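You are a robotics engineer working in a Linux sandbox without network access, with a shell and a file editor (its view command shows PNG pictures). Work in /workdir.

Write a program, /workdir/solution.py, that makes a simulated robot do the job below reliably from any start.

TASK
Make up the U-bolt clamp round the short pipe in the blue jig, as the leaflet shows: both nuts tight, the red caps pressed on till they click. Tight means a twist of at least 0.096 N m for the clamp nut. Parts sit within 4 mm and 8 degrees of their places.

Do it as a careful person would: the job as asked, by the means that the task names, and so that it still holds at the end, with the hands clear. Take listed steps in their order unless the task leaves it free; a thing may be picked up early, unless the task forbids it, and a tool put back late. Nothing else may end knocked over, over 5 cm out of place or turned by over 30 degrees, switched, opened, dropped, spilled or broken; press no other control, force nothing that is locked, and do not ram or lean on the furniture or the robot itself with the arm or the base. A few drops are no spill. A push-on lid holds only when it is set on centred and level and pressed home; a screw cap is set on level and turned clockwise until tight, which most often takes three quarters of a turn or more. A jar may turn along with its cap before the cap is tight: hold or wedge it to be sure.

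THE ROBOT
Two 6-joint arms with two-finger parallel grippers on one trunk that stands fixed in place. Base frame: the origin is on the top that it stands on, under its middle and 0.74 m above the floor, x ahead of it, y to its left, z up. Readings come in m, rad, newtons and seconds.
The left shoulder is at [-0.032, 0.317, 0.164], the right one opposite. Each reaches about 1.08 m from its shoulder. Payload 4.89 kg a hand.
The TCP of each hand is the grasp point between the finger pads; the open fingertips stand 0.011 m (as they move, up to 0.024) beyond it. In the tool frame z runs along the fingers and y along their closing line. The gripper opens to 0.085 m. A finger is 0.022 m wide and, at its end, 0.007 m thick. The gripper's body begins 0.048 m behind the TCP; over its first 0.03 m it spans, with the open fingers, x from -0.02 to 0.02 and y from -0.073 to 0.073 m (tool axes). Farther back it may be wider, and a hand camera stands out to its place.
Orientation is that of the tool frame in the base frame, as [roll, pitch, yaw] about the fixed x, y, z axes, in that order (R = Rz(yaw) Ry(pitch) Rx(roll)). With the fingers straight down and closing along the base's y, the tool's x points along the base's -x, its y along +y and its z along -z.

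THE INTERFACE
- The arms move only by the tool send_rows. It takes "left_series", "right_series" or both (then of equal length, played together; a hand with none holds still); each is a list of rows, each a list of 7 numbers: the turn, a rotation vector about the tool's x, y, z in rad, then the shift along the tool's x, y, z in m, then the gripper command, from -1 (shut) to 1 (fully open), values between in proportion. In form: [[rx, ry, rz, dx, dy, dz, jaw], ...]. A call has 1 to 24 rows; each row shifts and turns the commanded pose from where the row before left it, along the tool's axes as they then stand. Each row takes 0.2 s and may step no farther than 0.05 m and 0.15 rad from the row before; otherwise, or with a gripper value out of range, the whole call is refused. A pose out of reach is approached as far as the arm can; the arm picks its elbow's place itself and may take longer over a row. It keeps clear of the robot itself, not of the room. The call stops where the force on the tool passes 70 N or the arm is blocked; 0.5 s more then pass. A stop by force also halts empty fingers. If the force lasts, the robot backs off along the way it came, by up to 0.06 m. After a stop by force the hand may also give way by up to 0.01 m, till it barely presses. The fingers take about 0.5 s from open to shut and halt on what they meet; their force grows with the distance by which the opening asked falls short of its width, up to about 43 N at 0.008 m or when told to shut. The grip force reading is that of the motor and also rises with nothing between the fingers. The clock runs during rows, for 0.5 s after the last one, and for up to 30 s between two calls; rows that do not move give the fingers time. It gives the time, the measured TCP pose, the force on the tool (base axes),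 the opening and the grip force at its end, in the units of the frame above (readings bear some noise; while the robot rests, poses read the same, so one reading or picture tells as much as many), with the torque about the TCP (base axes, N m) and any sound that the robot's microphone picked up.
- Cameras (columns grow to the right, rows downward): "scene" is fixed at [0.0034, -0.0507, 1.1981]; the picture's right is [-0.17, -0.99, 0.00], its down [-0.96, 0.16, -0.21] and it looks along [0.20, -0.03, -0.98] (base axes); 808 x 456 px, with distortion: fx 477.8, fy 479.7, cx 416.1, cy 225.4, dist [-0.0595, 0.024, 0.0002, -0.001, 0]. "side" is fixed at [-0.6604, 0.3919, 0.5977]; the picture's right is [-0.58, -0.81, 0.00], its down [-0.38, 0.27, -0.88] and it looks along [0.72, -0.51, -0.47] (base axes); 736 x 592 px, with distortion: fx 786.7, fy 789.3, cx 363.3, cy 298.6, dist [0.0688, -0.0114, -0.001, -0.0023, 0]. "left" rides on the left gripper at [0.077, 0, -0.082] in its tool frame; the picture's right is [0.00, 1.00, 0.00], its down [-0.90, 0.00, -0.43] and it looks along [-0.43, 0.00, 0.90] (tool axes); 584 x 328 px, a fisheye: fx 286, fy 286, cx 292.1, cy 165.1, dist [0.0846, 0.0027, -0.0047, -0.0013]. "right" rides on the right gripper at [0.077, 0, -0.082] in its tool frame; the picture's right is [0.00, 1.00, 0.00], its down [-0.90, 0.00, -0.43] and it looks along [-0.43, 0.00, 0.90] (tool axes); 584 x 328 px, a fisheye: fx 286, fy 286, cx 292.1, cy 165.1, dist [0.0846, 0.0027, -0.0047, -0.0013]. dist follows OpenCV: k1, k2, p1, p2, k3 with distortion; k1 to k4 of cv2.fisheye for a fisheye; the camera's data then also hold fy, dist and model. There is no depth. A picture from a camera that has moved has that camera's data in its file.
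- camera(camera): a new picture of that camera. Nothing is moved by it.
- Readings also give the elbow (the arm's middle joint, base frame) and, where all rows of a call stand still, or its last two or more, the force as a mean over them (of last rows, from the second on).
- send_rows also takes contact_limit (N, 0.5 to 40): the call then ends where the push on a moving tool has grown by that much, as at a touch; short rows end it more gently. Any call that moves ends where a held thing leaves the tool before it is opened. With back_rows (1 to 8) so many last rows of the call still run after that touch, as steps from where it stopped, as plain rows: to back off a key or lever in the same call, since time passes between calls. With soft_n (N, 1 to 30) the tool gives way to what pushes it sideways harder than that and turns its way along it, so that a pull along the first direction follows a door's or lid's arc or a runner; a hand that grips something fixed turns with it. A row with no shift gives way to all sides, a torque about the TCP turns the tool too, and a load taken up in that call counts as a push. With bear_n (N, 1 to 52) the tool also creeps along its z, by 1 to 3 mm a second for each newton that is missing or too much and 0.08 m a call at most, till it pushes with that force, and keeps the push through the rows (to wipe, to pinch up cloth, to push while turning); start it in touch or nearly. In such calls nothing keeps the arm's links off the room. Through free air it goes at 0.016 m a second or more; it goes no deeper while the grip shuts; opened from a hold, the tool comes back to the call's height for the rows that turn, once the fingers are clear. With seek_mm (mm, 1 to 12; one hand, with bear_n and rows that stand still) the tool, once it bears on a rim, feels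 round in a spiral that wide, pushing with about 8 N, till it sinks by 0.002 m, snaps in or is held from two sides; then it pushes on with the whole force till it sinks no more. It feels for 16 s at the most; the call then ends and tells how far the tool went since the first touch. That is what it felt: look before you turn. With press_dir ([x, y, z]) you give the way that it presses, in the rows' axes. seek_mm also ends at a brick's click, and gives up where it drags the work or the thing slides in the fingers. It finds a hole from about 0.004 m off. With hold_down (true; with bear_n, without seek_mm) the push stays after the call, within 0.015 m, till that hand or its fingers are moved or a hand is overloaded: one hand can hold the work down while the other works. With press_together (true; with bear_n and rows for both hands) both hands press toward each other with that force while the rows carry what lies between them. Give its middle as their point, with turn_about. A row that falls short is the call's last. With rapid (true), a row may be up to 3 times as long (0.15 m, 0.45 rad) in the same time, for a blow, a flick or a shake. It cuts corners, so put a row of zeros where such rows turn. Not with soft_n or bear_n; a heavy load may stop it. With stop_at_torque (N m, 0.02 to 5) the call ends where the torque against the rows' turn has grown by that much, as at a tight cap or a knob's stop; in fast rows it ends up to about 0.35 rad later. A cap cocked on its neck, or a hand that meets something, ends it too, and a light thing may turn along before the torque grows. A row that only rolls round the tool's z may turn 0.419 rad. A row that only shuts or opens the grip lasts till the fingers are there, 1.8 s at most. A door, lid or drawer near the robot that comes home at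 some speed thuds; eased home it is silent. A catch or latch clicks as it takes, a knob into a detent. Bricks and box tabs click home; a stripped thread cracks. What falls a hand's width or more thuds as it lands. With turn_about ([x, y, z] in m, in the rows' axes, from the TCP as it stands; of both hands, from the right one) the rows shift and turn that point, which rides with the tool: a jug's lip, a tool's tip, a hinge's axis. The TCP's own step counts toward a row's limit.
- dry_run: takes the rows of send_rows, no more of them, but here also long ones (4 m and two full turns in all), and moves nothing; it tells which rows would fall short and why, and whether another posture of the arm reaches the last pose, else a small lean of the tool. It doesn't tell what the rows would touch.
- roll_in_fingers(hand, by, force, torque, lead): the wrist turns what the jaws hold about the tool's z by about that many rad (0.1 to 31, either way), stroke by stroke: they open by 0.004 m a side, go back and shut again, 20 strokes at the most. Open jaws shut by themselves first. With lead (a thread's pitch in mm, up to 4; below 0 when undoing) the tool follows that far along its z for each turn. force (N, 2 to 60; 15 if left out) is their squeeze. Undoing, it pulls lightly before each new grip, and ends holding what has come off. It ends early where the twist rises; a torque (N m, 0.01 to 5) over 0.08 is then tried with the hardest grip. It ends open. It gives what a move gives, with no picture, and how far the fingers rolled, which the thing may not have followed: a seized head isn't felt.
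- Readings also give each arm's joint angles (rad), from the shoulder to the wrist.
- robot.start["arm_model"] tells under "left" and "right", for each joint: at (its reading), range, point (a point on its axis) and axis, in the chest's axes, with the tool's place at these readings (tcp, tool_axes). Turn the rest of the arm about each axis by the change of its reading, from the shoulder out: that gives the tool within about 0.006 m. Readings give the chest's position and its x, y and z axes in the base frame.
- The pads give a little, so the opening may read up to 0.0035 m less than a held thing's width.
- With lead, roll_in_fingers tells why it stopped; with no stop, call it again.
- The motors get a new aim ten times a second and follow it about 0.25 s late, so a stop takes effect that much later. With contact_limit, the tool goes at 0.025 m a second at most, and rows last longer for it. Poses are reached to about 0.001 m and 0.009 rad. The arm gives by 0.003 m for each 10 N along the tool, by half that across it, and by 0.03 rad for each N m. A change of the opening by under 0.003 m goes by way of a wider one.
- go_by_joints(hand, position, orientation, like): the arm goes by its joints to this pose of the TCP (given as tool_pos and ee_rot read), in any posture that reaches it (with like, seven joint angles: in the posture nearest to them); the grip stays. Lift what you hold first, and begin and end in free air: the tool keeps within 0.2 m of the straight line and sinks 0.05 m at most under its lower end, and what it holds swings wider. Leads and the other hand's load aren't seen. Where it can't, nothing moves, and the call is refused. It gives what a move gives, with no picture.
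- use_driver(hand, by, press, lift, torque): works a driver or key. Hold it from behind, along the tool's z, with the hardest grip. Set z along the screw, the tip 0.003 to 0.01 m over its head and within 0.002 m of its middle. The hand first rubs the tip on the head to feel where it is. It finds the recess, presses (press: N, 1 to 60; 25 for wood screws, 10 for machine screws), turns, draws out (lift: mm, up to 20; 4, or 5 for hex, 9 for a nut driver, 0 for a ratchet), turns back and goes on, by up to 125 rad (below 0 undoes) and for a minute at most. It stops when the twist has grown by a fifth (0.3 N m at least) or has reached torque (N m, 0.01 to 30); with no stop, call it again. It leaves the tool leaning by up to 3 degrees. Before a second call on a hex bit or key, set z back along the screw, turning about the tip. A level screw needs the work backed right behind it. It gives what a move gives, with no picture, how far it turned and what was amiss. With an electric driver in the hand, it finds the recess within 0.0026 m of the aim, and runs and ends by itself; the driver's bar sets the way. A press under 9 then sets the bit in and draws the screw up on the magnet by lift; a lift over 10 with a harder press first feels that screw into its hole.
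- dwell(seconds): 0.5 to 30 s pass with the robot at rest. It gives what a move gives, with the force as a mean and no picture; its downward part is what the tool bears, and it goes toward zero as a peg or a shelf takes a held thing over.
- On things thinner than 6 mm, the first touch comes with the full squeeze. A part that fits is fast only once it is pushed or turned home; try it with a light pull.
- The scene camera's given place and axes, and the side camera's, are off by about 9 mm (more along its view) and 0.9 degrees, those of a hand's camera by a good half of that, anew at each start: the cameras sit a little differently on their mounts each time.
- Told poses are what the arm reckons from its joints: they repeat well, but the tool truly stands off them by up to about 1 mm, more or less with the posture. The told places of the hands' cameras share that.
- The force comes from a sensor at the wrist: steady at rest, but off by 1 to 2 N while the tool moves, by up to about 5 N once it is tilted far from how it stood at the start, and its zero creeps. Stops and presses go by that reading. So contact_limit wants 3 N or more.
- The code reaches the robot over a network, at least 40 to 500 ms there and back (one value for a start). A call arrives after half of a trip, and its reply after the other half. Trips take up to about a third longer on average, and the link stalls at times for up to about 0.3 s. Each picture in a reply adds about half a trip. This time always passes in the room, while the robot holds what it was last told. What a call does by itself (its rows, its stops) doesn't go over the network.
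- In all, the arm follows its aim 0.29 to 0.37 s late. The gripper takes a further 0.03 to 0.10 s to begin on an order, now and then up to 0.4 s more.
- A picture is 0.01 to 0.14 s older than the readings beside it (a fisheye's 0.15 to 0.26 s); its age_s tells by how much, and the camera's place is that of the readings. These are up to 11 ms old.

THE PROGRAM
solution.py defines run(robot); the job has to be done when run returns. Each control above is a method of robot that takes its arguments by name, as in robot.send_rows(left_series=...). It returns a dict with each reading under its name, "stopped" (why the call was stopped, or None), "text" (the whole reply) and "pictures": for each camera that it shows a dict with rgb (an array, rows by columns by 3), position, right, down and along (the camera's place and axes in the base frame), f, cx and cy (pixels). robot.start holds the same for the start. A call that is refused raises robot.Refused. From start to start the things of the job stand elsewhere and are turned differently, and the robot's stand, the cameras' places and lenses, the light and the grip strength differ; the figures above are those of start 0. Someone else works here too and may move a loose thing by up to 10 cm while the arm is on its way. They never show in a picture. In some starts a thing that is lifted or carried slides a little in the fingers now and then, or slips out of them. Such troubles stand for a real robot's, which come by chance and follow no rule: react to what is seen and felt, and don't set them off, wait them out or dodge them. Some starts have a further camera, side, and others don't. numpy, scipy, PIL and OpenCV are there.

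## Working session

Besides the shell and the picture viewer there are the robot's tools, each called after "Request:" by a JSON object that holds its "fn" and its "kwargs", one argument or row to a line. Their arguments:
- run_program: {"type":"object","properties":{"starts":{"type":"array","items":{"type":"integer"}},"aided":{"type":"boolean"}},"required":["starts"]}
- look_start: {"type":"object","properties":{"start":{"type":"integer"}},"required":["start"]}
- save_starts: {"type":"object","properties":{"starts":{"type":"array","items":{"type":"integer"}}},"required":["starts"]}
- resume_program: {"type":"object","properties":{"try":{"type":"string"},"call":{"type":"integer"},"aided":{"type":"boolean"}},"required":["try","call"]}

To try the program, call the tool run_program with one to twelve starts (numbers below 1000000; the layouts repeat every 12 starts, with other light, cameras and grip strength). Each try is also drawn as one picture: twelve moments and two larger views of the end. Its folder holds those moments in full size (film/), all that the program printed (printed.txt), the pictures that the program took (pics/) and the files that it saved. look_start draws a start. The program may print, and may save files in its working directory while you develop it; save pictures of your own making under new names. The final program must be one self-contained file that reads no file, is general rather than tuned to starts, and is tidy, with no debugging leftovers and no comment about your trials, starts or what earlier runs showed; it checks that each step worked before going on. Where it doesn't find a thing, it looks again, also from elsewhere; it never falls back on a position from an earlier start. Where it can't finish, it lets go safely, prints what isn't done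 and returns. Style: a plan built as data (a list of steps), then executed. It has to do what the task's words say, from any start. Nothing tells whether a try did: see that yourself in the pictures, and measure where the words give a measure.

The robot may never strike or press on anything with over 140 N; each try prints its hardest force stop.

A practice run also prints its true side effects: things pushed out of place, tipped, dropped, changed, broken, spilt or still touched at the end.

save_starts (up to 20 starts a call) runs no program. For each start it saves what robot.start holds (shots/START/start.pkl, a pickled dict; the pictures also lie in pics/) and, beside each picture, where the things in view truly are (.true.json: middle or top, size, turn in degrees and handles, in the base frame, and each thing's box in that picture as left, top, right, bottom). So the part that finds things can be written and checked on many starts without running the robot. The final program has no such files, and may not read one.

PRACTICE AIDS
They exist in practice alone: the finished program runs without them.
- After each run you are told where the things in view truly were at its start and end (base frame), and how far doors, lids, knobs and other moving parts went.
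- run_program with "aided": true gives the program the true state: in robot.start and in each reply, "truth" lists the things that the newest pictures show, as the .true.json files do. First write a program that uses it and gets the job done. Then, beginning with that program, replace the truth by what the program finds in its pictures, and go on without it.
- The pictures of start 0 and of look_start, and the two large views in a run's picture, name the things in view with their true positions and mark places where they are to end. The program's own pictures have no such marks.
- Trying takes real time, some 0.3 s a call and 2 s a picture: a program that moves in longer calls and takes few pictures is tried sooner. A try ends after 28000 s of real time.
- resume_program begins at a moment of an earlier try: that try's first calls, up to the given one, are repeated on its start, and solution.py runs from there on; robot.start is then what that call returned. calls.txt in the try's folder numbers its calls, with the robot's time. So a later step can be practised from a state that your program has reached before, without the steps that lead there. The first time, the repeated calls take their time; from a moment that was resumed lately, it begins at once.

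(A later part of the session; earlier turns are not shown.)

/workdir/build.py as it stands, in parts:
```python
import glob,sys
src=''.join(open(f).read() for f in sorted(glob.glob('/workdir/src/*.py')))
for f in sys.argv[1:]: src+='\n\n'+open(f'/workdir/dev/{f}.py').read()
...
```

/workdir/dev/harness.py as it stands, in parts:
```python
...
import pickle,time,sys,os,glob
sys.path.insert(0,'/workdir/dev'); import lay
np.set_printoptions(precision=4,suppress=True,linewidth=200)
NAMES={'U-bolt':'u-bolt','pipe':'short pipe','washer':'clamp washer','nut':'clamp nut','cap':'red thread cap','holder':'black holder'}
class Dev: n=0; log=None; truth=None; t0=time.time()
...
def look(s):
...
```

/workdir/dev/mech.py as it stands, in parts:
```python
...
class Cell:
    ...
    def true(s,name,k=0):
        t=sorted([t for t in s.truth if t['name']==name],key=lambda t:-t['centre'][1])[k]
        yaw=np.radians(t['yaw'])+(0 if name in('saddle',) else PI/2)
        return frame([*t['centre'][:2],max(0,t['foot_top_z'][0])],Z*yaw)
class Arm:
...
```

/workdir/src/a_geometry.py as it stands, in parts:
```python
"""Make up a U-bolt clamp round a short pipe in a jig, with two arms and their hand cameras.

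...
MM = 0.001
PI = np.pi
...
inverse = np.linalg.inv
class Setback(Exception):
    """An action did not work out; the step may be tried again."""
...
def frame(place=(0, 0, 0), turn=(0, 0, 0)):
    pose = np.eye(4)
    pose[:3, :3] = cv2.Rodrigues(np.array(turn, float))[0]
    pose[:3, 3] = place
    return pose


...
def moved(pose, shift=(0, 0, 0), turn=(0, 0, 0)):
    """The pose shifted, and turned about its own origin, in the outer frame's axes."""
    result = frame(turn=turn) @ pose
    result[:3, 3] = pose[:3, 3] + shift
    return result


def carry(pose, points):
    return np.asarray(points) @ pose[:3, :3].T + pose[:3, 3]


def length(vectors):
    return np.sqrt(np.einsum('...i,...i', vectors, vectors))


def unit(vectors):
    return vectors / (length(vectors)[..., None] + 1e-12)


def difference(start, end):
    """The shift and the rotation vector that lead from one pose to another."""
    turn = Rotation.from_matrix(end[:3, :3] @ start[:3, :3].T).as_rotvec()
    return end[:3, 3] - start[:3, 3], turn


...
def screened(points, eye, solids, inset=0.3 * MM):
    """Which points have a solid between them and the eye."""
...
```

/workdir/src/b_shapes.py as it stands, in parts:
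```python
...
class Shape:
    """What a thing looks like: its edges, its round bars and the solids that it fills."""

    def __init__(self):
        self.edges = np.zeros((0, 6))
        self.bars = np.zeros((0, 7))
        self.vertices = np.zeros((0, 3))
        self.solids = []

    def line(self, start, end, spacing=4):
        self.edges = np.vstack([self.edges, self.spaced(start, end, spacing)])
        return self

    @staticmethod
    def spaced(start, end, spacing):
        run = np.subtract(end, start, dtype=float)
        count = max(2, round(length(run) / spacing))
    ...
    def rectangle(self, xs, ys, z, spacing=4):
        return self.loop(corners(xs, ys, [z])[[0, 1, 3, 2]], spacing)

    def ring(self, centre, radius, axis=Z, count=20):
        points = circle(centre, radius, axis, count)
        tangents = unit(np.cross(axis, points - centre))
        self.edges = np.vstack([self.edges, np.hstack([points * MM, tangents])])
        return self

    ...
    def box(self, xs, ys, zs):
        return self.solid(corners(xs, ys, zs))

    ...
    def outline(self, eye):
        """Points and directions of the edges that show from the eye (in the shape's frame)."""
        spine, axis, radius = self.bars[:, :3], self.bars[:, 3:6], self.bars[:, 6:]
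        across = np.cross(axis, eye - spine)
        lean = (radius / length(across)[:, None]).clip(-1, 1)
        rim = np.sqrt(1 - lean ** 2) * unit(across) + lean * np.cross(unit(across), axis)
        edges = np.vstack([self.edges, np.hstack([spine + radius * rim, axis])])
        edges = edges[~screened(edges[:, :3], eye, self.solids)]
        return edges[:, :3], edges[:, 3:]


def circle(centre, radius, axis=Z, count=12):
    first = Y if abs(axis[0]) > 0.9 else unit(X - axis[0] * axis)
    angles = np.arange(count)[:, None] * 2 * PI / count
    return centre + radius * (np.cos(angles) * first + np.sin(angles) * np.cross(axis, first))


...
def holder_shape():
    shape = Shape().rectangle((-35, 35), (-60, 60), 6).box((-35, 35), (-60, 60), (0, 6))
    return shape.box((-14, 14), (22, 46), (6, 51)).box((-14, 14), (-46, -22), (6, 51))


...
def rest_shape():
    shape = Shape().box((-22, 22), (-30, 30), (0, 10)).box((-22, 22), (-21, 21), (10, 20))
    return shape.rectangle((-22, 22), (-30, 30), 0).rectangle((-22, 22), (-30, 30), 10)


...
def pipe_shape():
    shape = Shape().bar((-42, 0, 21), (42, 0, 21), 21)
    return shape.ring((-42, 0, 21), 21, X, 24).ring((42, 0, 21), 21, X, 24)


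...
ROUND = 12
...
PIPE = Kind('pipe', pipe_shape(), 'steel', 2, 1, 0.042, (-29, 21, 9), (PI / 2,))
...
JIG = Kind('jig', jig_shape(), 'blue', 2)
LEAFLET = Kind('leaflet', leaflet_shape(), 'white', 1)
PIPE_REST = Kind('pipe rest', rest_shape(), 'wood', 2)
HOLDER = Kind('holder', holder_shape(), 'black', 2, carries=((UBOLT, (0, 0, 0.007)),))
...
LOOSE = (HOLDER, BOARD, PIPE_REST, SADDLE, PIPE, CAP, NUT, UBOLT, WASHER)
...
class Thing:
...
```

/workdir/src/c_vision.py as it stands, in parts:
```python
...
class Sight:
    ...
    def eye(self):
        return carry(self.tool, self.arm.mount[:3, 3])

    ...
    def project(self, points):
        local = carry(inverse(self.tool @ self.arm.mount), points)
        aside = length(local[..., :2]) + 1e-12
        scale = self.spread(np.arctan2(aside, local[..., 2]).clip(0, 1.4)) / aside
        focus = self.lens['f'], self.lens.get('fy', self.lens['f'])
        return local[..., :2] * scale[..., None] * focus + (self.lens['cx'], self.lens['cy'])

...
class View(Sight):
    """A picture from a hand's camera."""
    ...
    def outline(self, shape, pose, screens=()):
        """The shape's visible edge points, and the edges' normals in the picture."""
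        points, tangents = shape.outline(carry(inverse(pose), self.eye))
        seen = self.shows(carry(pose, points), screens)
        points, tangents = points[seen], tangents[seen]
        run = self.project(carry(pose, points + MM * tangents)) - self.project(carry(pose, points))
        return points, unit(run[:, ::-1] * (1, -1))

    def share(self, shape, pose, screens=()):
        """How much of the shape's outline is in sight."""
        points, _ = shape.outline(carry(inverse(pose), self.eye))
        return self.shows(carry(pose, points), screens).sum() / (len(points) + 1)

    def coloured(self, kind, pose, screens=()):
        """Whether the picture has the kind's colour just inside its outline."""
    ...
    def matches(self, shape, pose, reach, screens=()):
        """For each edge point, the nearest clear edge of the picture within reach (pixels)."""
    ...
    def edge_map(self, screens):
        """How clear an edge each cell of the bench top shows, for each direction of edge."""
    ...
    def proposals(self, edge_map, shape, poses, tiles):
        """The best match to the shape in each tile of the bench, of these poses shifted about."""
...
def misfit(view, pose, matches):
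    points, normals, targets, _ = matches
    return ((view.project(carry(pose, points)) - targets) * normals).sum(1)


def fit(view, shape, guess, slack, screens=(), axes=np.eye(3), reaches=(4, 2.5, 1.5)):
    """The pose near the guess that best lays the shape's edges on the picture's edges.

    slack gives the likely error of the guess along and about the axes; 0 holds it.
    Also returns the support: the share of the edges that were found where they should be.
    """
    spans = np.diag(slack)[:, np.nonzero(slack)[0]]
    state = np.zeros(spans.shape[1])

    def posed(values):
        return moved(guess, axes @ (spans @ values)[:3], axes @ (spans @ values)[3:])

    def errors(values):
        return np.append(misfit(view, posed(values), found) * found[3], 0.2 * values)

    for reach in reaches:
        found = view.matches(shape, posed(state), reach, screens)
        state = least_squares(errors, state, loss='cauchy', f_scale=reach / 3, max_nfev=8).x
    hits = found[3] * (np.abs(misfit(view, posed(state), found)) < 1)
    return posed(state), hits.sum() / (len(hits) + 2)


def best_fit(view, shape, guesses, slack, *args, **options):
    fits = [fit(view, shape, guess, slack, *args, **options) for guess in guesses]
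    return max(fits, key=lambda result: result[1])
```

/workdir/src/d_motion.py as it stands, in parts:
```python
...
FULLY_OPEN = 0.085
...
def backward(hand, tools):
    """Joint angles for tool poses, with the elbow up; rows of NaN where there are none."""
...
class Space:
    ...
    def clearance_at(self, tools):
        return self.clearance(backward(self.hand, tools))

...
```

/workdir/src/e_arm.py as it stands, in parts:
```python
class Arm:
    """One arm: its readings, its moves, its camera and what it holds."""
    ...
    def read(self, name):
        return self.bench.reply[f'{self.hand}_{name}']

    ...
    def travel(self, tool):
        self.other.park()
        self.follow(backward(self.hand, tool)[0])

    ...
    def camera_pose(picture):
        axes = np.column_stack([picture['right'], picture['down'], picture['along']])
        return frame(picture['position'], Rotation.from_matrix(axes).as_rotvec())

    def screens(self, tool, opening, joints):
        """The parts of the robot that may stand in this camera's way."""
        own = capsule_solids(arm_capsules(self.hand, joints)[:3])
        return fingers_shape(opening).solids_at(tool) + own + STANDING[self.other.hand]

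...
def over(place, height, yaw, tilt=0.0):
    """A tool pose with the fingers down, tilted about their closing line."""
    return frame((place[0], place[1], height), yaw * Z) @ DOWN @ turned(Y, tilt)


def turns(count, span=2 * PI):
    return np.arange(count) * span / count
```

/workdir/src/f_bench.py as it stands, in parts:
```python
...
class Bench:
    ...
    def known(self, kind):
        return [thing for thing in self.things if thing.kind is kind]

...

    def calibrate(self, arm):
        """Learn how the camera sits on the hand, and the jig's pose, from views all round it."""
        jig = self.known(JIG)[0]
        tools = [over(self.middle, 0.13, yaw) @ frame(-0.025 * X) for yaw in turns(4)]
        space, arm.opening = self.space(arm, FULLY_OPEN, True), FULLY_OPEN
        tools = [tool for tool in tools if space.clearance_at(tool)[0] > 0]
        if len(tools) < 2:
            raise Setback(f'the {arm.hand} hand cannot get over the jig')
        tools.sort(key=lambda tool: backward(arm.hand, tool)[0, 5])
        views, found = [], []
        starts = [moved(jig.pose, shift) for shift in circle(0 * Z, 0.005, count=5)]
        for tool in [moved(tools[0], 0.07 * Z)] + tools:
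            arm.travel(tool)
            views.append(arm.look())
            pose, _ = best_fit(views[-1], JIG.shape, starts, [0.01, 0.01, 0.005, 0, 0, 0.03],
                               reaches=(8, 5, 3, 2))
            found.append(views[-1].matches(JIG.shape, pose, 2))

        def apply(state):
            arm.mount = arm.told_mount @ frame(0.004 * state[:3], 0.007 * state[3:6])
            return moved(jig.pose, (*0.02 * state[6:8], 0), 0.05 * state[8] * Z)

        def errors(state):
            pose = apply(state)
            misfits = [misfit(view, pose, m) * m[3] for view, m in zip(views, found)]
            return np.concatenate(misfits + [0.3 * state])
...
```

View /tmp/m.png

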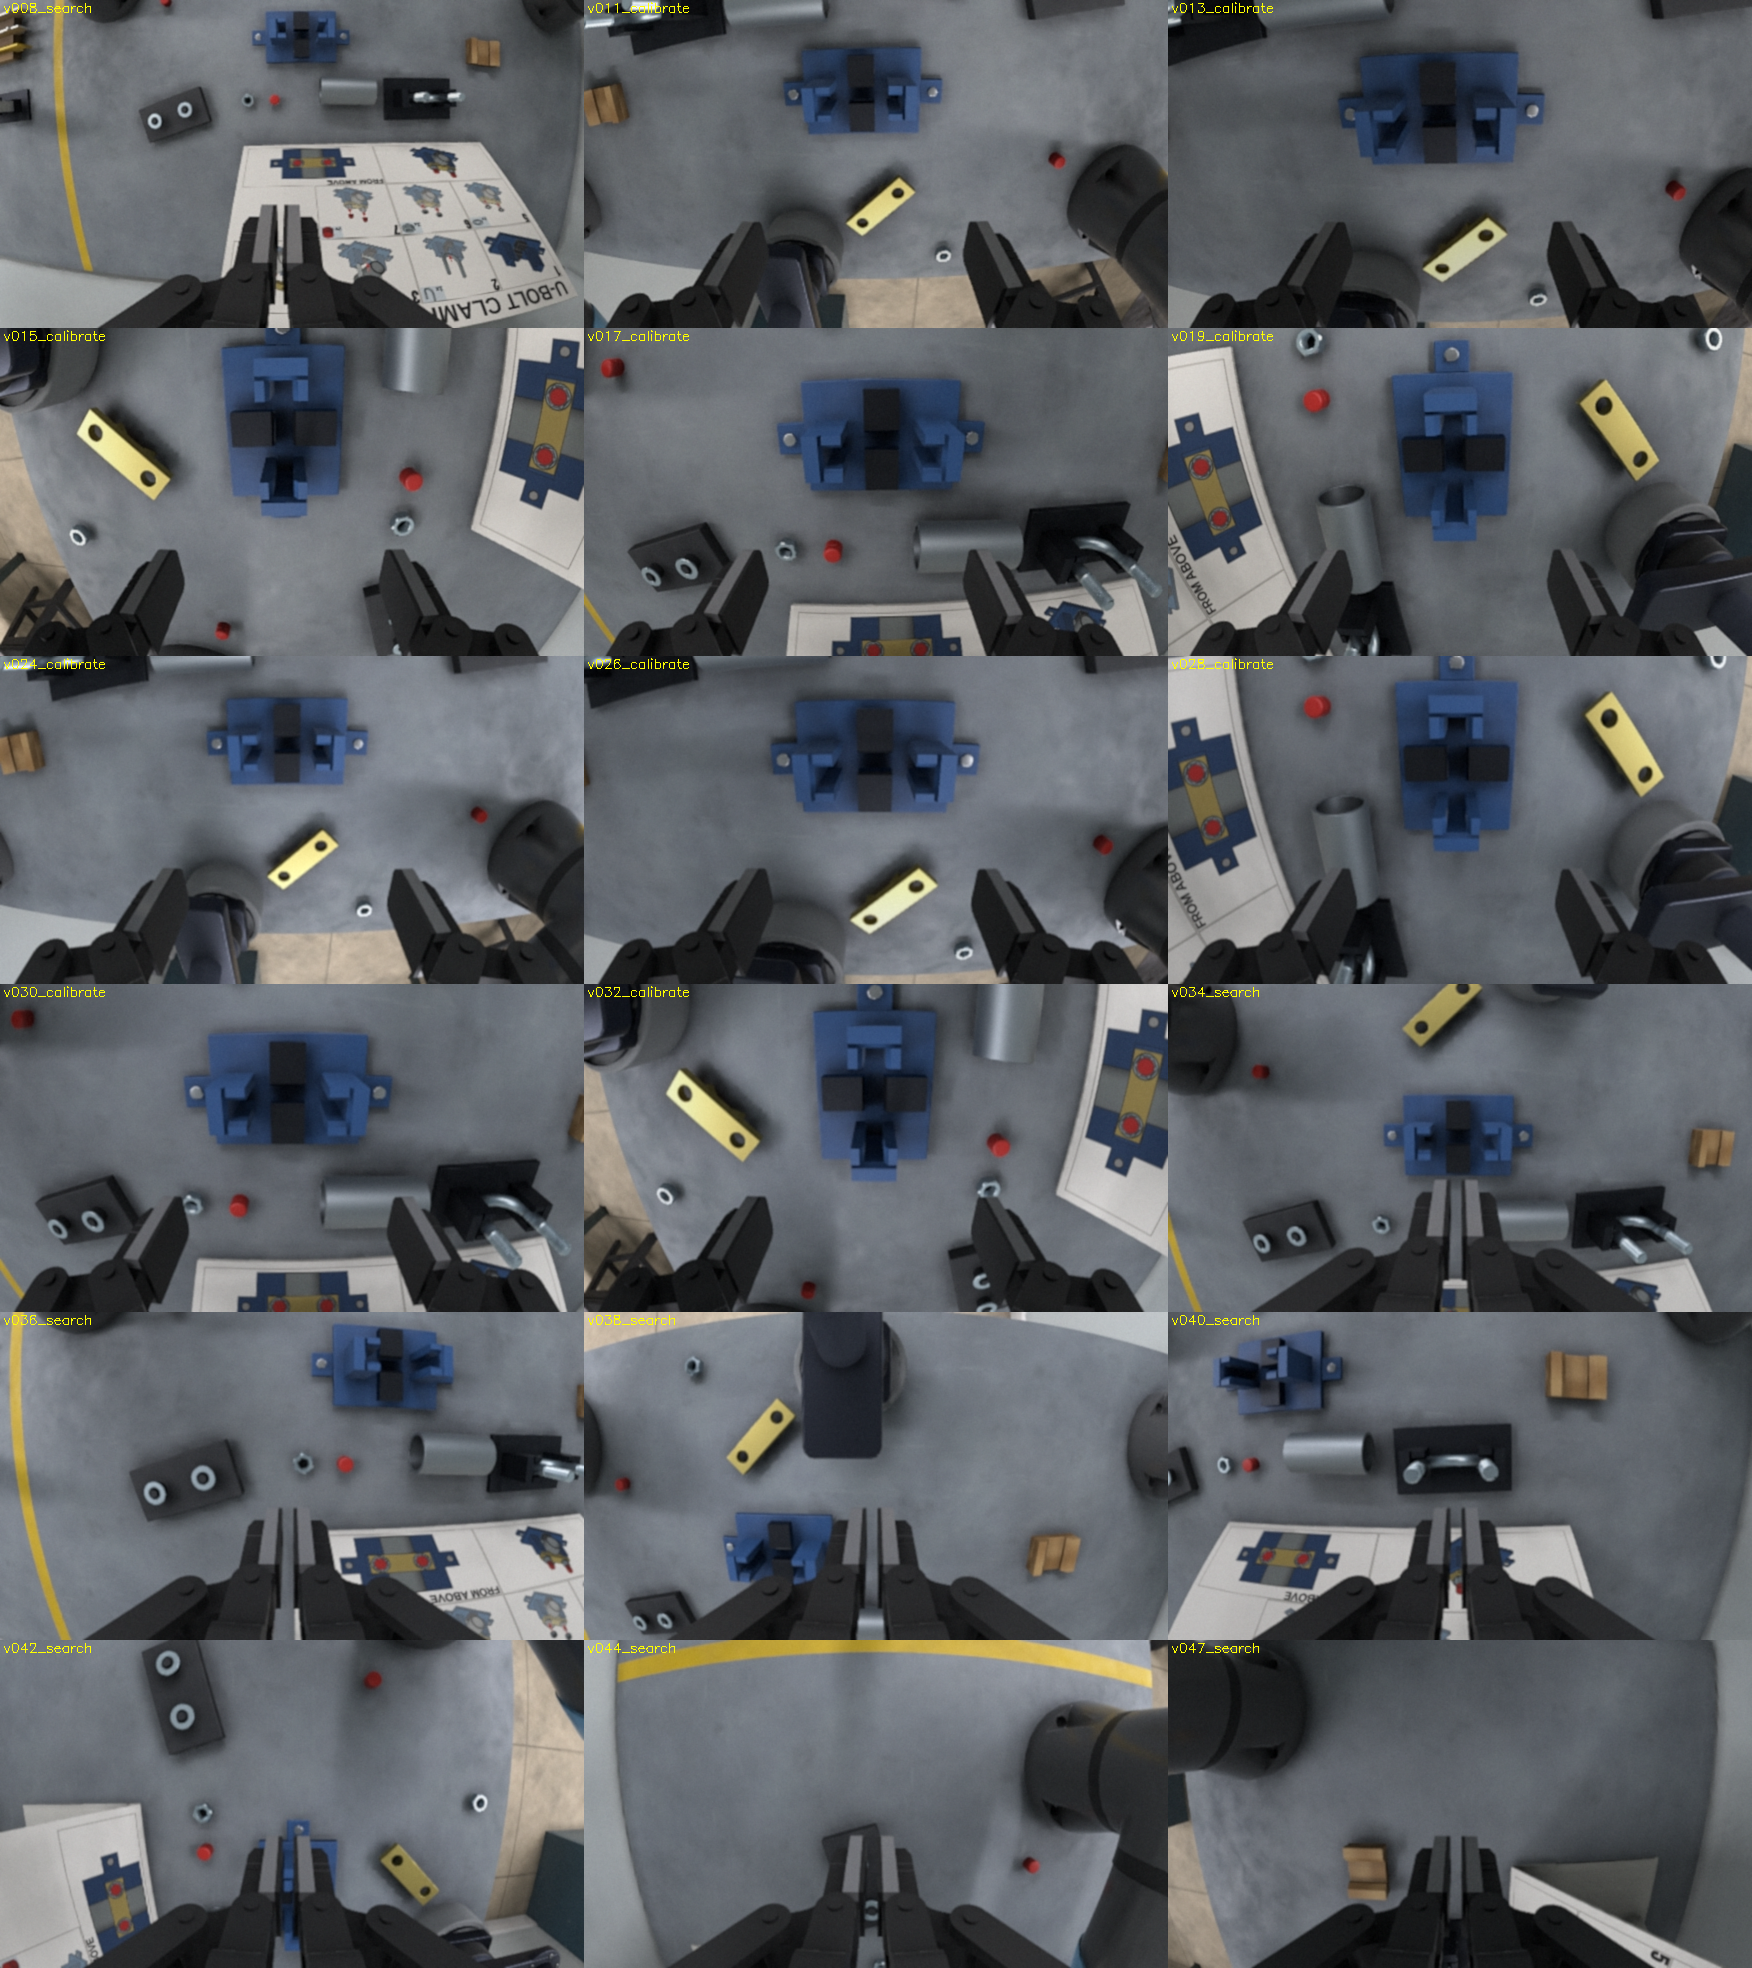

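```bash
cd /workdir && cat > dev/off.py <<'E'
# offline helpers on saved views
import glob,pickle,sys,time,os
sys.path.insert(0,'/workdir/dev'); import lay
for f in sorted(glob.glob('/workdir/src/*.py')): exec(compile(open(f).read(),f,'exec'))
np.set_printoptions(precision=3,suppress=True,linewidth=220)
NAMES={'U-bolt':'u-bolt','pipe':'short pipe','washer':'clamp washer','nut':'clamp nut','cap':'red thread cap','holder':'black holder'}
KINDS={k.name:k for k in LOOSE+(JIG,LEAFLET)}
class FakeArm(Arm):
    def __init__(s,hand): s.hand=hand; s.load=None
    @property
    def other(s): return FakeArm('left' if s.hand=='right' else 'right')
def load(f,arms=None):
    p=pickle.load(open(f,'rb')); arms={} if arms is None else arms
    if p['hand'] not in arms:
        a=arms[p['hand']]=FakeArm(p['hand']); a.lens=p; a.mount=p['mount']; a.told_mount=inverse(p['tool'])@Arm.camera_pose(p)
    a=arms[p['hand']]; v=View(a,p['tool'],a.screens(p['tool'],p['opening'],p['joints']),p['rgb']); v.p=p; v.f=f; v.name=f.split('/')[-2].replace('start','')+'/'+f.split('/')[-1][1:4]; return v
def startno(d): return int(d.split('start')[1].split('/')[0].split('_')[0])
def truejig(d):
    l=startno(d)%12; return frame((.14,-.03,0) if l==0 else (.19,-.03,0) if l in(3,5,10) else (.19,-.08,0))
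def truepose(t):
    return frame([*t['centre'][:2],max(0,t['foot_top_z'][0]) if t['name']!='short pipe' else t['centre'][2]-.021],Z*(np.radians(t['yaw'])+(0 if t['name']=='saddle' else PI/2)))
def truths(v): return [Thing(k,truepose(t)) for k in LOOSE for t in v.p['truth'] or [] if t['name']==NAMES.get(k.name,k.name)]
def zoom(view,centre,items=(),half=32,k=6,screens=(),text=''):
    c=np.round(view.project(np.array(centre))).astype(int); o=c-half
    im=cv2.warpAffine(view.p['rgb'][...,::-1],np.array([[k,0,-k*o[0]+(k-1)/2],[0,k,-k*o[1]+(k-1)/2]]),(2*half*k,)*2,flags=cv2.INTER_CUBIC)
    for shape,pose in items:
        pts,_=view.outline(shape,pose,screens)
        for u in view.project(carry(pose,pts)): cv2.circle(im,tuple(np.round((u-o+.5)*k-.5).astype(int).tolist()),1,(0,255,0),-1)
    cv2.putText(im,view.name+' '+text,(3,12),0,0.42,(0,255,255),1)
    return im
def sheet(ims,cols,name='/tmp/m.png'):
    ims=list(ims)
    while len(ims)%cols: ims.append(ims[0]*0)
    cv2.imwrite(name,np.vstack([np.hstack(ims[i:i+cols]) for i in range(0,len(ims),cols)]))
E
python - <<'E'
import re
s=open('/workdir/src/f_bench.py').read()
i=s.index('    def calibrate(self, arm):')
s=s[:i]+'''    def calibrate(self, arm):
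        """Learn how the camera sits on the hand, and the jig's pose, from views all round it."""
        jig, arm.opening = self.known(JIG)[0], FULLY_OPEN
        space = replace(self.space(arm, FULLY_OPEN, True), berth=0.015)
        tools = []
        for yaw, side in zip(turns(4), (1, 1, -1, -1)):
            options = [over(self.middle, 0.14, yaw) @ frame((-0.025, side * aside, 0))
                       for aside in (0.06, -0.06, 0)]
            tools += [tool for tool in options if space.clearance_at(tool)[0] > 0][:1 + (yaw == PI)]
        if len(tools) < 3:
            raise Setback(f'the {arm.hand} hand cannot get over the jig')
        views = []
        for tool in sorted(tools, key=lambda tool: backward(arm.hand, tool)[0, 5]):
            arm.travel(tool)
            views.append(arm.look())
        arm.jig = jig.pose = adjust_mount(arm, views, JIG.shape, jig.pose)
        return views
'''
open('/workdir/src/f_bench.py','w').write(s)
s=open('/workdir/src/c_vision.py').read()
s=s.rstrip('\n')+'''


def sighting(view, shape, guess):
    """The edges of a thing that stands within a few centimetres of the guess."""
    place = guess[:3, 3]
    poses = [moved(guess, -place, yaw * Z) for yaw in np.linspace(-0.08, 0.08, 9)]
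    guesses = view.proposals(view.edge_map(()), shape, poses, place[None]) + [guess]
    pose, _ = best_fit(view, shape, guesses, [0.01, 0.01, 0.005, 0, 0, 0.03], reaches=(5, 3, 2))
    return view.matches(shape, pose, 2)


def adjust_mount(arm, views, shape, guess):
    """Fit the camera's mount and a fixed thing's pose to several views; returns that pose."""
    def apply(state):
        arm.mount = arm.told_mount @ frame(0.004 * state[:3], 0.007 * state[3:6])
        return moved(guess, (*0.02 * state[6:8], 0), 0.05 * state[8] * Z)

    def errors(state):
        pose = apply(state)
        misfits = [misfit(view, pose, edges) * edges[3] for view, edges in zip(views, found)]
        return np.concatenate(misfits + [0.5 * state])

    state, found = np.zeros(9), [sighting(view, shape, guess) for view in views]
    for reach in (3, 2, 1.5, 1.5):
        state = least_squares(errors, state, loss='soft_l1', f_scale=0.4).x
        pose = apply(state)
        found = [view.matches(shape, pose, reach) for view in views]
    if min(support(view, pose, edges) for view, edges in zip(views, found)) < 0.35:
        arm.mount = arm.told_mount
        raise Setback(f'the views from the {arm.hand} hand disagree')
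    return pose


'''
s=s.replace('''    hits = found[3] * (np.abs(misfit(view, posed(state), found)) < 1)
    return posed(state), hits.sum() / (len(hits) + 2)
''','''    return posed(state), support(view, posed(state), found)
''').replace('''def fit(view,''','''def support(view, pose, matches):
    """The share of a shape's edges that were found where they should be."""
    hits = matches[3] * (np.abs(misfit(view, pose, matches)) < 1)
    return hits.sum() / (len(hits) + 2)


def fit(view,''',1).replace("    Also returns the support: the share of the edges that were found where they should be.\n","    Returns the pose and its support.\n")
open('/workdir/src/c_vision.py','w').write(s)
E
cat > /tmp/t1.py <<'E'
exec(open('/workdir/dev/off.py').read())
out={}
for d in sorted(glob.glob('/workdir/runs/01[34]_*')):
    arms={}; V=[load(f,arms) for f in sorted(glob.glob(d+'/v*.pkl'))]; T=truejig(d)
    for h,a in arms.items():
        vs=[v for v in V if v.arm is a and ('calib' in v.f or (v.tool[2,3]<.3 and v.share(JIG.shape,T)>.7))]
        if not any('calib' in v.f for v in vs): continue
        g=[p for n,p in [v for v in vs if 'calib' in v.f][0].p['things'] if n=='jig'][0]
        a.mount=a.told_mount
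        try: P=adjust_mount(a,vs,JIG.shape,g)
        except Setback as e: print(d,h,e); continue
        s,t=difference(np.eye(4),inverse(a.told_mount)@a.mount); out[d,h]=a.mount
        print(d[-11:],h[0],len(vs),'jig err',(1000*(P-T)[:2,3]).round(1),round(1000*np.arctan(P[1,0]/P[0,0]),1),'mount',(s*1000).round(1),(t*1000).round(0),np.array([support(v,P,v.matches(JIG.shape,P,1.5)) for v in vs]).round(2))
pickle.dump(out,open('/tmp/mounts.pkl','wb'))
E
time python /tmp/t1.py
```

```text
013_start20 l 5 jig err [ 0.1 -0. ] 26.2 mount [-1.4  1.8 -7.9] [  1.   2. -22.] [0.78 0.66 0.88 0.8  0.79]
013_start20 r 10 jig err [ 0.1 -0. ] 1.1 mount [  4.2   5.4 -14. ] [ 5.  4. -7.] [0.78 0.82 0.87 0.79 0.89 0.82 0.75 0.76 0.76 0.77]
013_start21 l 5 jig err [0.2 0. ] -1.8 mount [-3.3  7.   4. ] [-3. -6. -2.] [0.68 0.64 0.68 0.56 0.68]
013_start22 l 5 jig err [ 0.2 -0.2] 3.0 mount [-1.2  3.1  0.5] [ 3.  1. -2.] [0.82 0.78 0.82 0.78 0.83]
013_start22 r 9 jig err [ 0.3 -0.1] -0.5 mount [-1.8  5.2 -3.5] [-1. -4. -4.] [0.74 0.78 0.78 0.76 0.8  0.78 0.74 0.74 0.68]
013_start23 l 5 jig err [-0.1  0.1] -5.3 mount [4.2 2.3 0.5] [-5.  4.  5.] [0.73 0.74 0.8  0.69 0.77]
014_start21 l 5 jig err [0.2 0.3] 3.6 mount [-3.   6.6  4.1] [-5. -8. -4.] [0.65 0.68 0.65 0.65 0.45]
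014_start23 l 5 jig err [-0.2  0.2] -3.9 mount [4.5 2.2 0.6] [-6.  4.  3.] [0.74 0.74 0.76 0.78 0.8 ]
014_start23 r 8 jig err [-0.1 -0.4] -2.1 mount [-0.7  4.3 -8.2] [ 1. -4. -2.] [0.8  0.74 0.75 0.8  0.82 0.79 0.71 0.7 ]
014_start25 r 5 jig err [ 1.2 -0.3] 3.2 mount [ -4.9   6.2 -12.9] [ 8.  7. -2.] [0.77 0.76 0.82 0.76 0.8 ]
014_start25 l 7 jig err [0.2 0.1] -0.1 mount [3.2 2.8 8.5] [ 5.  7. -1.] [0.83 0.84 0.85 0.77 0.84 0.76 0.83]
014_start26 l 5 jig err [0.2 0.2] 8.2 mount [6.5 1.7 0.4] [-6.  1. -9.] [0.75 0.82 0.78 0.84 0.82]
014_start26 r 7 jig err [ 0.1 -0.2] 3.1 mount [ 0.7  5.3 -4.8] [ 6.  4. 11.] [0.71 0.68 0.74 0.7  0.75 0.72 0.74]
014_start27 r 5 jig err [ 0.  -0.4] -8.9 mount [-1.6  0.1 -1.8] [ 6. -0.  0.] [0.75 0.74 0.8  0.78 0.85]
014_start27 l 8 jig err [-0.  0.] -0.8 mount [4.4 2.1 6.2] [-3. -1. -8.] [0.74 0.74 0.79 0.76 0.74 0.8  0.77 0.78]
014_start28 l 5 jig err [ 0.1 -0. ] -6.0 mount [ 2.3  5.6 -2.7] [ 1. -8. -1.] [0.76 0.74 0.84 0.78 0.78]
014_start28 r 8 jig err [-0. -0.] 1.1 mount [-3.3  1.1 -4.3] [11.  4. -0.] [0.69 0.67 0.72 0.69 0.77 0.73 0.71 0.61]
014_start29 l 5 jig err [0.2 0.2] -9.1 mount [ 0.7  1.6 10.1] [ 4. -6. 16.] [0.71 0.67 0.82 0.74 0.72]
014_start29 r 7 jig err [ 0.6 -0.3] -1.8 mount [ 1.8  2.6 11.8] [ 2.  5. -1.] [0.79 0.76 0.85 0.81 0.89 0.85 0.78]
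014_start30 l 5 jig err [-0.5 -0.4] 11.4 mount [-0.8 -2.5 -1.1] [14.  7.  1.] [0.81 0.75 0.79 0.83 0.82]
014_start31 l 5 jig err [-0.9  0.9] 12.5 mount [ 5.9 -0.2 -0.7] [2. 7. 1.] [0.74 0.69 0.79 0.72 0.8 ]
014_start31 r 8 jig err [0.3 0.4] 1.4 mount [1.9 4.8 0.8] [ 6.  6. -4.] [0.73 0.74 0.75 0.69 0.81 0.75 0.74 0.69]
014_start32 l 5 jig err [-0.1  0.1] -4.2 mount [ 3.3  4.1 -9.6] [-0.  4. -0.] [0.72 0.74 0.74 0.68 0.71]
014_start32 r 7 jig err [ 0.5 -0.1] -1.9 mount [  0.2  -0.  -10.6] [ 4.  3. -4.] [0.81 0.75 0.86 0.78 0.87 0.87 0.78]
014_start34 r 5 jig err [0.  0.3] -5.4 mount [-3.  -1.5  4. ] [-3.  3.  5.] [0.71 0.69 0.72 0.72 0.77]
014_start34 l 8 jig err [-0.3 -0. ] -3.8 mount [-4.7 -0.6  3.4] [0. 8. 3.] [0.82 0.81 0.84 0.79 0.83 0.8  0.73 0.73]
real	0m41.023s
user	0m46.540s
sys	0m2.143s
```

```bash
cd /workdir && cat >> dev/off.py <<'E'
def survey_views(pattern='01[34]_*'):
    M=pickle.load(open('/workdir/dev/mounts.pkl','rb'))
    for d in sorted(glob.glob('/workdir/runs/'+pattern)):
        arms={}
        for f in sorted(glob.glob(d+'/v*.pkl')):
            v=load(f,arms)
            if (d,v.arm.hand) in M and v.tool[2,3]<.3:
                v.arm.mount=M[d,v.arm.hand]; v.T=truths(v); v.fixed=[Thing(JIG,truejig(d))]+[Thing(LEAFLET,p) for n,p in v.p['things'] if n=='leaflet']; yield v
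def others(v,t): return [s for o in v.T+v.fixed if o is not t for s in o.solids]
E
cp /tmp/mounts.pkl dev/mounts.pkl
cat > /tmp/t2.py <<'E'
exec(open('/workdir/dev/off.py').read())
R={k:[] for k in LOOSE}
for v in survey_views():
    for t in v.T:
        sc=others(v,t)
        if v.share(t.kind.shape,t.pose,sc)>.55 and unit(v.eye-t.centre)[2]>.74:
            P,s=fit(v,t.kind.shape,t.pose,[.004,.004,0,0,0,.1*(t.kind.folds!=ROUND)],sc)
            d=length(v.eye-t.centre); half=int(t.kind.radius*1.3/d*300)+6
            R[t.kind].append((s,length((P-t.pose)[:2,3])*1000,v.coloured(t.kind,P,sc),cv2.resize(zoom(v,t.centre,[(t.kind.shape,P)],half,max(2,100//half),sc,f'{s:.2f}'),(200,200))))
ims=[]
for k,r in R.items():
    if not r: continue
    r.sort(key=lambda x:x[0]); a=np.array([x[:3] for x in r],float)
    print(k.name,len(r),'support',np.percentile(a[:,0],[0,5,20,50,90]).round(2),'err',np.percentile(a[:,1],[50,90,100]).round(1),'col',a[:,2].mean().round(2))
    ims+=[r[int(q*len(r))][3] for q in(0,.03,.06,.1,.2,.4,.7,.95)]
sheet(ims,8)
E
time python /tmp/t2.py
```

```text
holder 56 support [0.35 0.6  0.67 0.78 0.9 ] err [1.8 3.  3.7] col 1.0
washer board 52 support [0.4  0.6  0.72 0.87 0.92] err [1.1 2.1 3.4] col 0.98
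pipe rest 25 support [0.43 0.46 0.52 0.59 0.69] err [1.3 4.  4.6] col 1.0
saddle 51 support [0.82 0.92 0.94 0.96 0.97] err [0.8 1.6 2.6] col 1.0
pipe 45 support [0.36 0.48 0.54 0.63 0.72] err [0.8 2.6 4. ] col 1.0
cap 184 support [0.6  0.66 0.74 0.81 0.87] err [0.9 1.7 4. ] col 1.0
nut 164 support [0.32 0.48 0.64 0.75 0.85] err [0.9 1.6 3.3] col 1.0
U-bolt 43 support [0.3  0.59 0.65 0.71 0.77] err [0.7 1.9 2.8] col 1.0
washer 88 support [0.27 0.86 0.92 0.94 0.95] err [0.9 1.9 2.8] col 1.0
real	0m29.115s
user	0m28.536s
sys	0m0.878s
```

View /tmp/m.png

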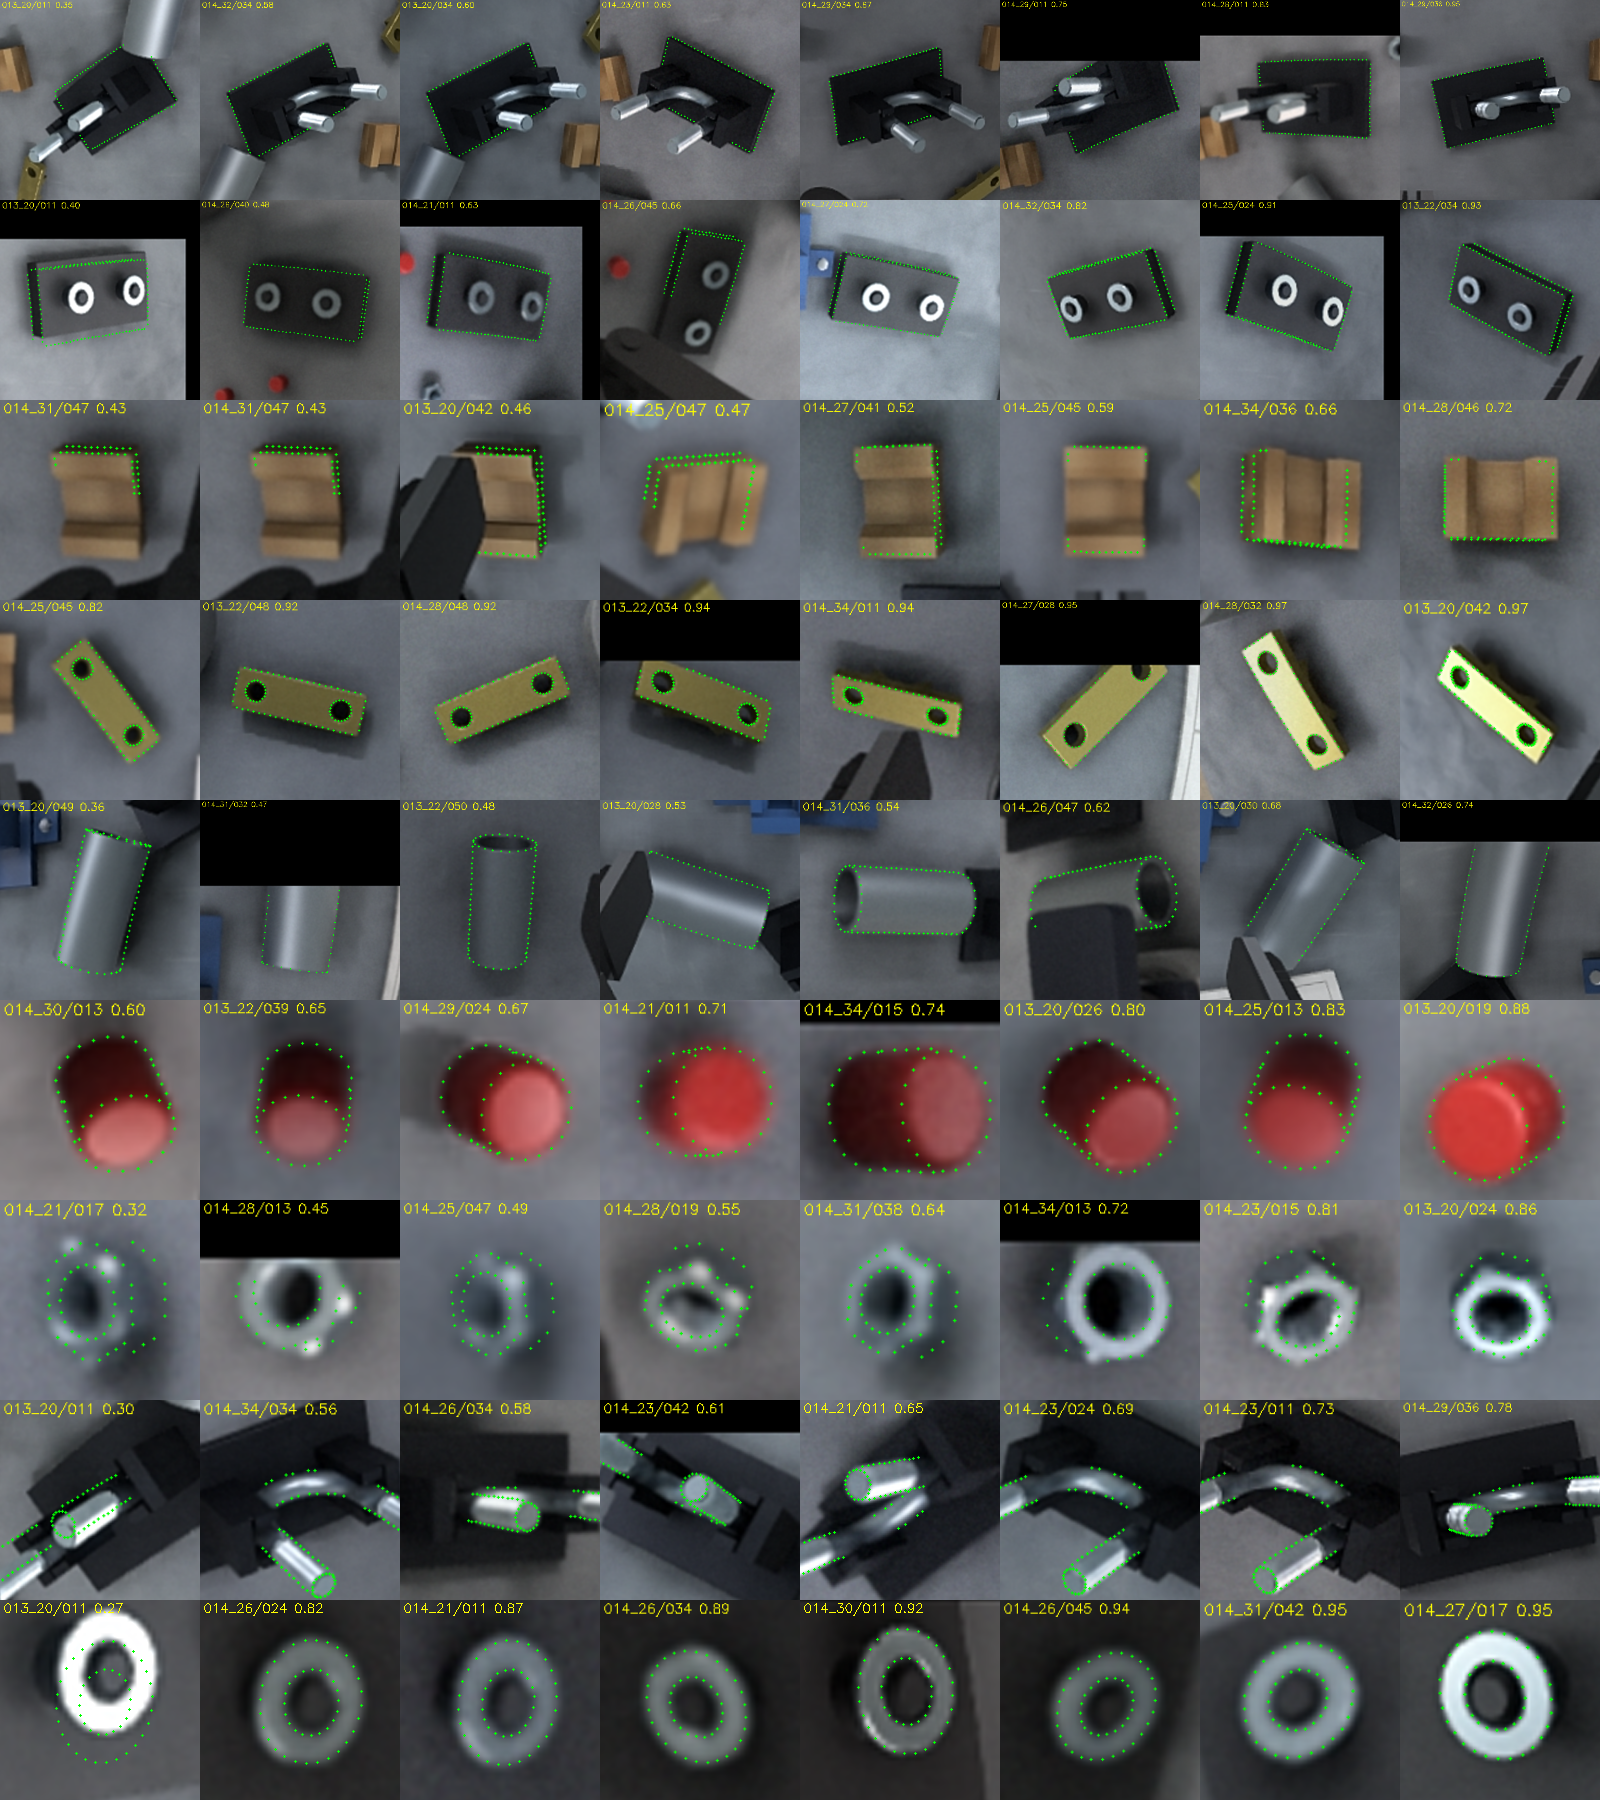

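```bash
cd /workdir && python - <<'E'
s=open('/workdir/src/b_shapes.py').read()
s=s.replace('''    """What a thing looks like: its edges, its round bars and the solids that it fills."""

    def __init__(self):
''','''    """What a thing looks like: its edges, its round bars and the solids that it fills.

    Of a dull thing, only the edges that lie on its silhouette can be seen.
    """

    def __init__(self, dull=False):
        self.dull = dull
''')
s=s.replace('''        edges = edges[~screened(edges[:, :3], eye, self.solids)]
''','''        edges = edges[~screened(edges[:, :3], eye, self.solids)]
        if self.dull:
            edges = edges[~screened(edges[:, :3], 2 * edges[:, :3] - eye, self.solids, 0.1 * MM)]
''')
s=s.replace('''    shape = Shape().rectangle((-35, 35), (-60, 60), 6).box((-35, 35), (-60, 60), (0, 6))
''','''    shape = Shape(dull=True).box((-35, 35), (-60, 60), (0, 6))
    shape.rectangle((-35, 35), (-60, 60), 0).rectangle((-35, 35), (-60, 60), 6)
''')
s=s.replace('''    shape = Shape().box((-22, 22), (-30, 30), (0, 10)).box((-22, 22), (-21, 21), (10, 20))
    return shape.rectangle((-22, 22), (-30, 30), 0).rectangle((-22, 22), (-30, 30), 10)
''','''    shape = Shape(dull=True).box((-22, 22), (-30, 30), (0, 10)).rectangle((-22, 22), (-30, 30), 0)
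    for ys in ((-30, -18), (18, 30)):
        shape.box((-22, 22), ys, (10, 20)).rectangle((-22, 22), ys, 20)
    return shape.rectangle((-22, 22), (-18, 18), 10)
''')
s=s.replace('''    return shape.ring((-42, 0, 21), 21, X, 24).ring((42, 0, 21), 21, X, 24)
''','''    for x, radius in itertools.product((-42, 42), (18, 21)):
        shape.ring((x, 0, 21), radius, X, 24)
    return shape
''')
open('/workdir/src/b_shapes.py','w').write(s)
E
cat > /tmp/t3.py <<'E'
exec(open('/workdir/dev/off.py').read())
R={k:[] for k in (PIPE,PIPE_REST,HOLDER)}
for v in survey_views():
    for t in v.T:
        if t.kind not in R: continue
        sc=others(v,t)
        if v.share(t.kind.shape,t.pose,sc)>.9 and unit(v.eye-t.centre)[2]>.7:
            P,s=fit(v,t.kind.shape,t.pose,[.004,.004,0,0,0,.1*(t.kind.folds!=ROUND)],sc)
            d=length(v.eye-t.centre); half=int(t.kind.radius*1.1/d*300)+6
            R[t.kind].append((s,length((P-t.pose)[:2,3])*1000,v.coloured(t.kind,P,sc),cv2.resize(zoom(v,t.centre,[(t.kind.shape,P)],half,max(2,150//half),sc,f'{s:.2f}'),(280,280))))
ims=[]
for k,r in R.items():
    if not r: continue
    r.sort(key=lambda x:x[0]); a=np.array([x[:3] for x in r],float)
    print(k.name,len(r),'support',np.percentile(a[:,0],[0,5,20,50,90]).round(2),'err',np.percentile(a[:,1],[50,90,100]).round(1),'col',a[:,2].mean().round(2))
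    ims+=[r[int(q*len(r))][3] for q in(0,.1,.3,.5,.7,.95)]
sheet(ims,6)
E
time python /tmp/t3.py
```

```text
pipe 23 support [0.45 0.51 0.59 0.66 0.74] err [0.8 1.9 2.5] col 1.0
pipe rest 25 support [0.67 0.68 0.73 0.84 0.91] err [1.2 2.4 3. ] col 1.0
holder 44 support [0.61 0.7  0.78 0.91 0.95] err [1.2 2.  2.7] col 1.0
real	0m9.142s
user	0m8.482s
sys	0m0.850s
```

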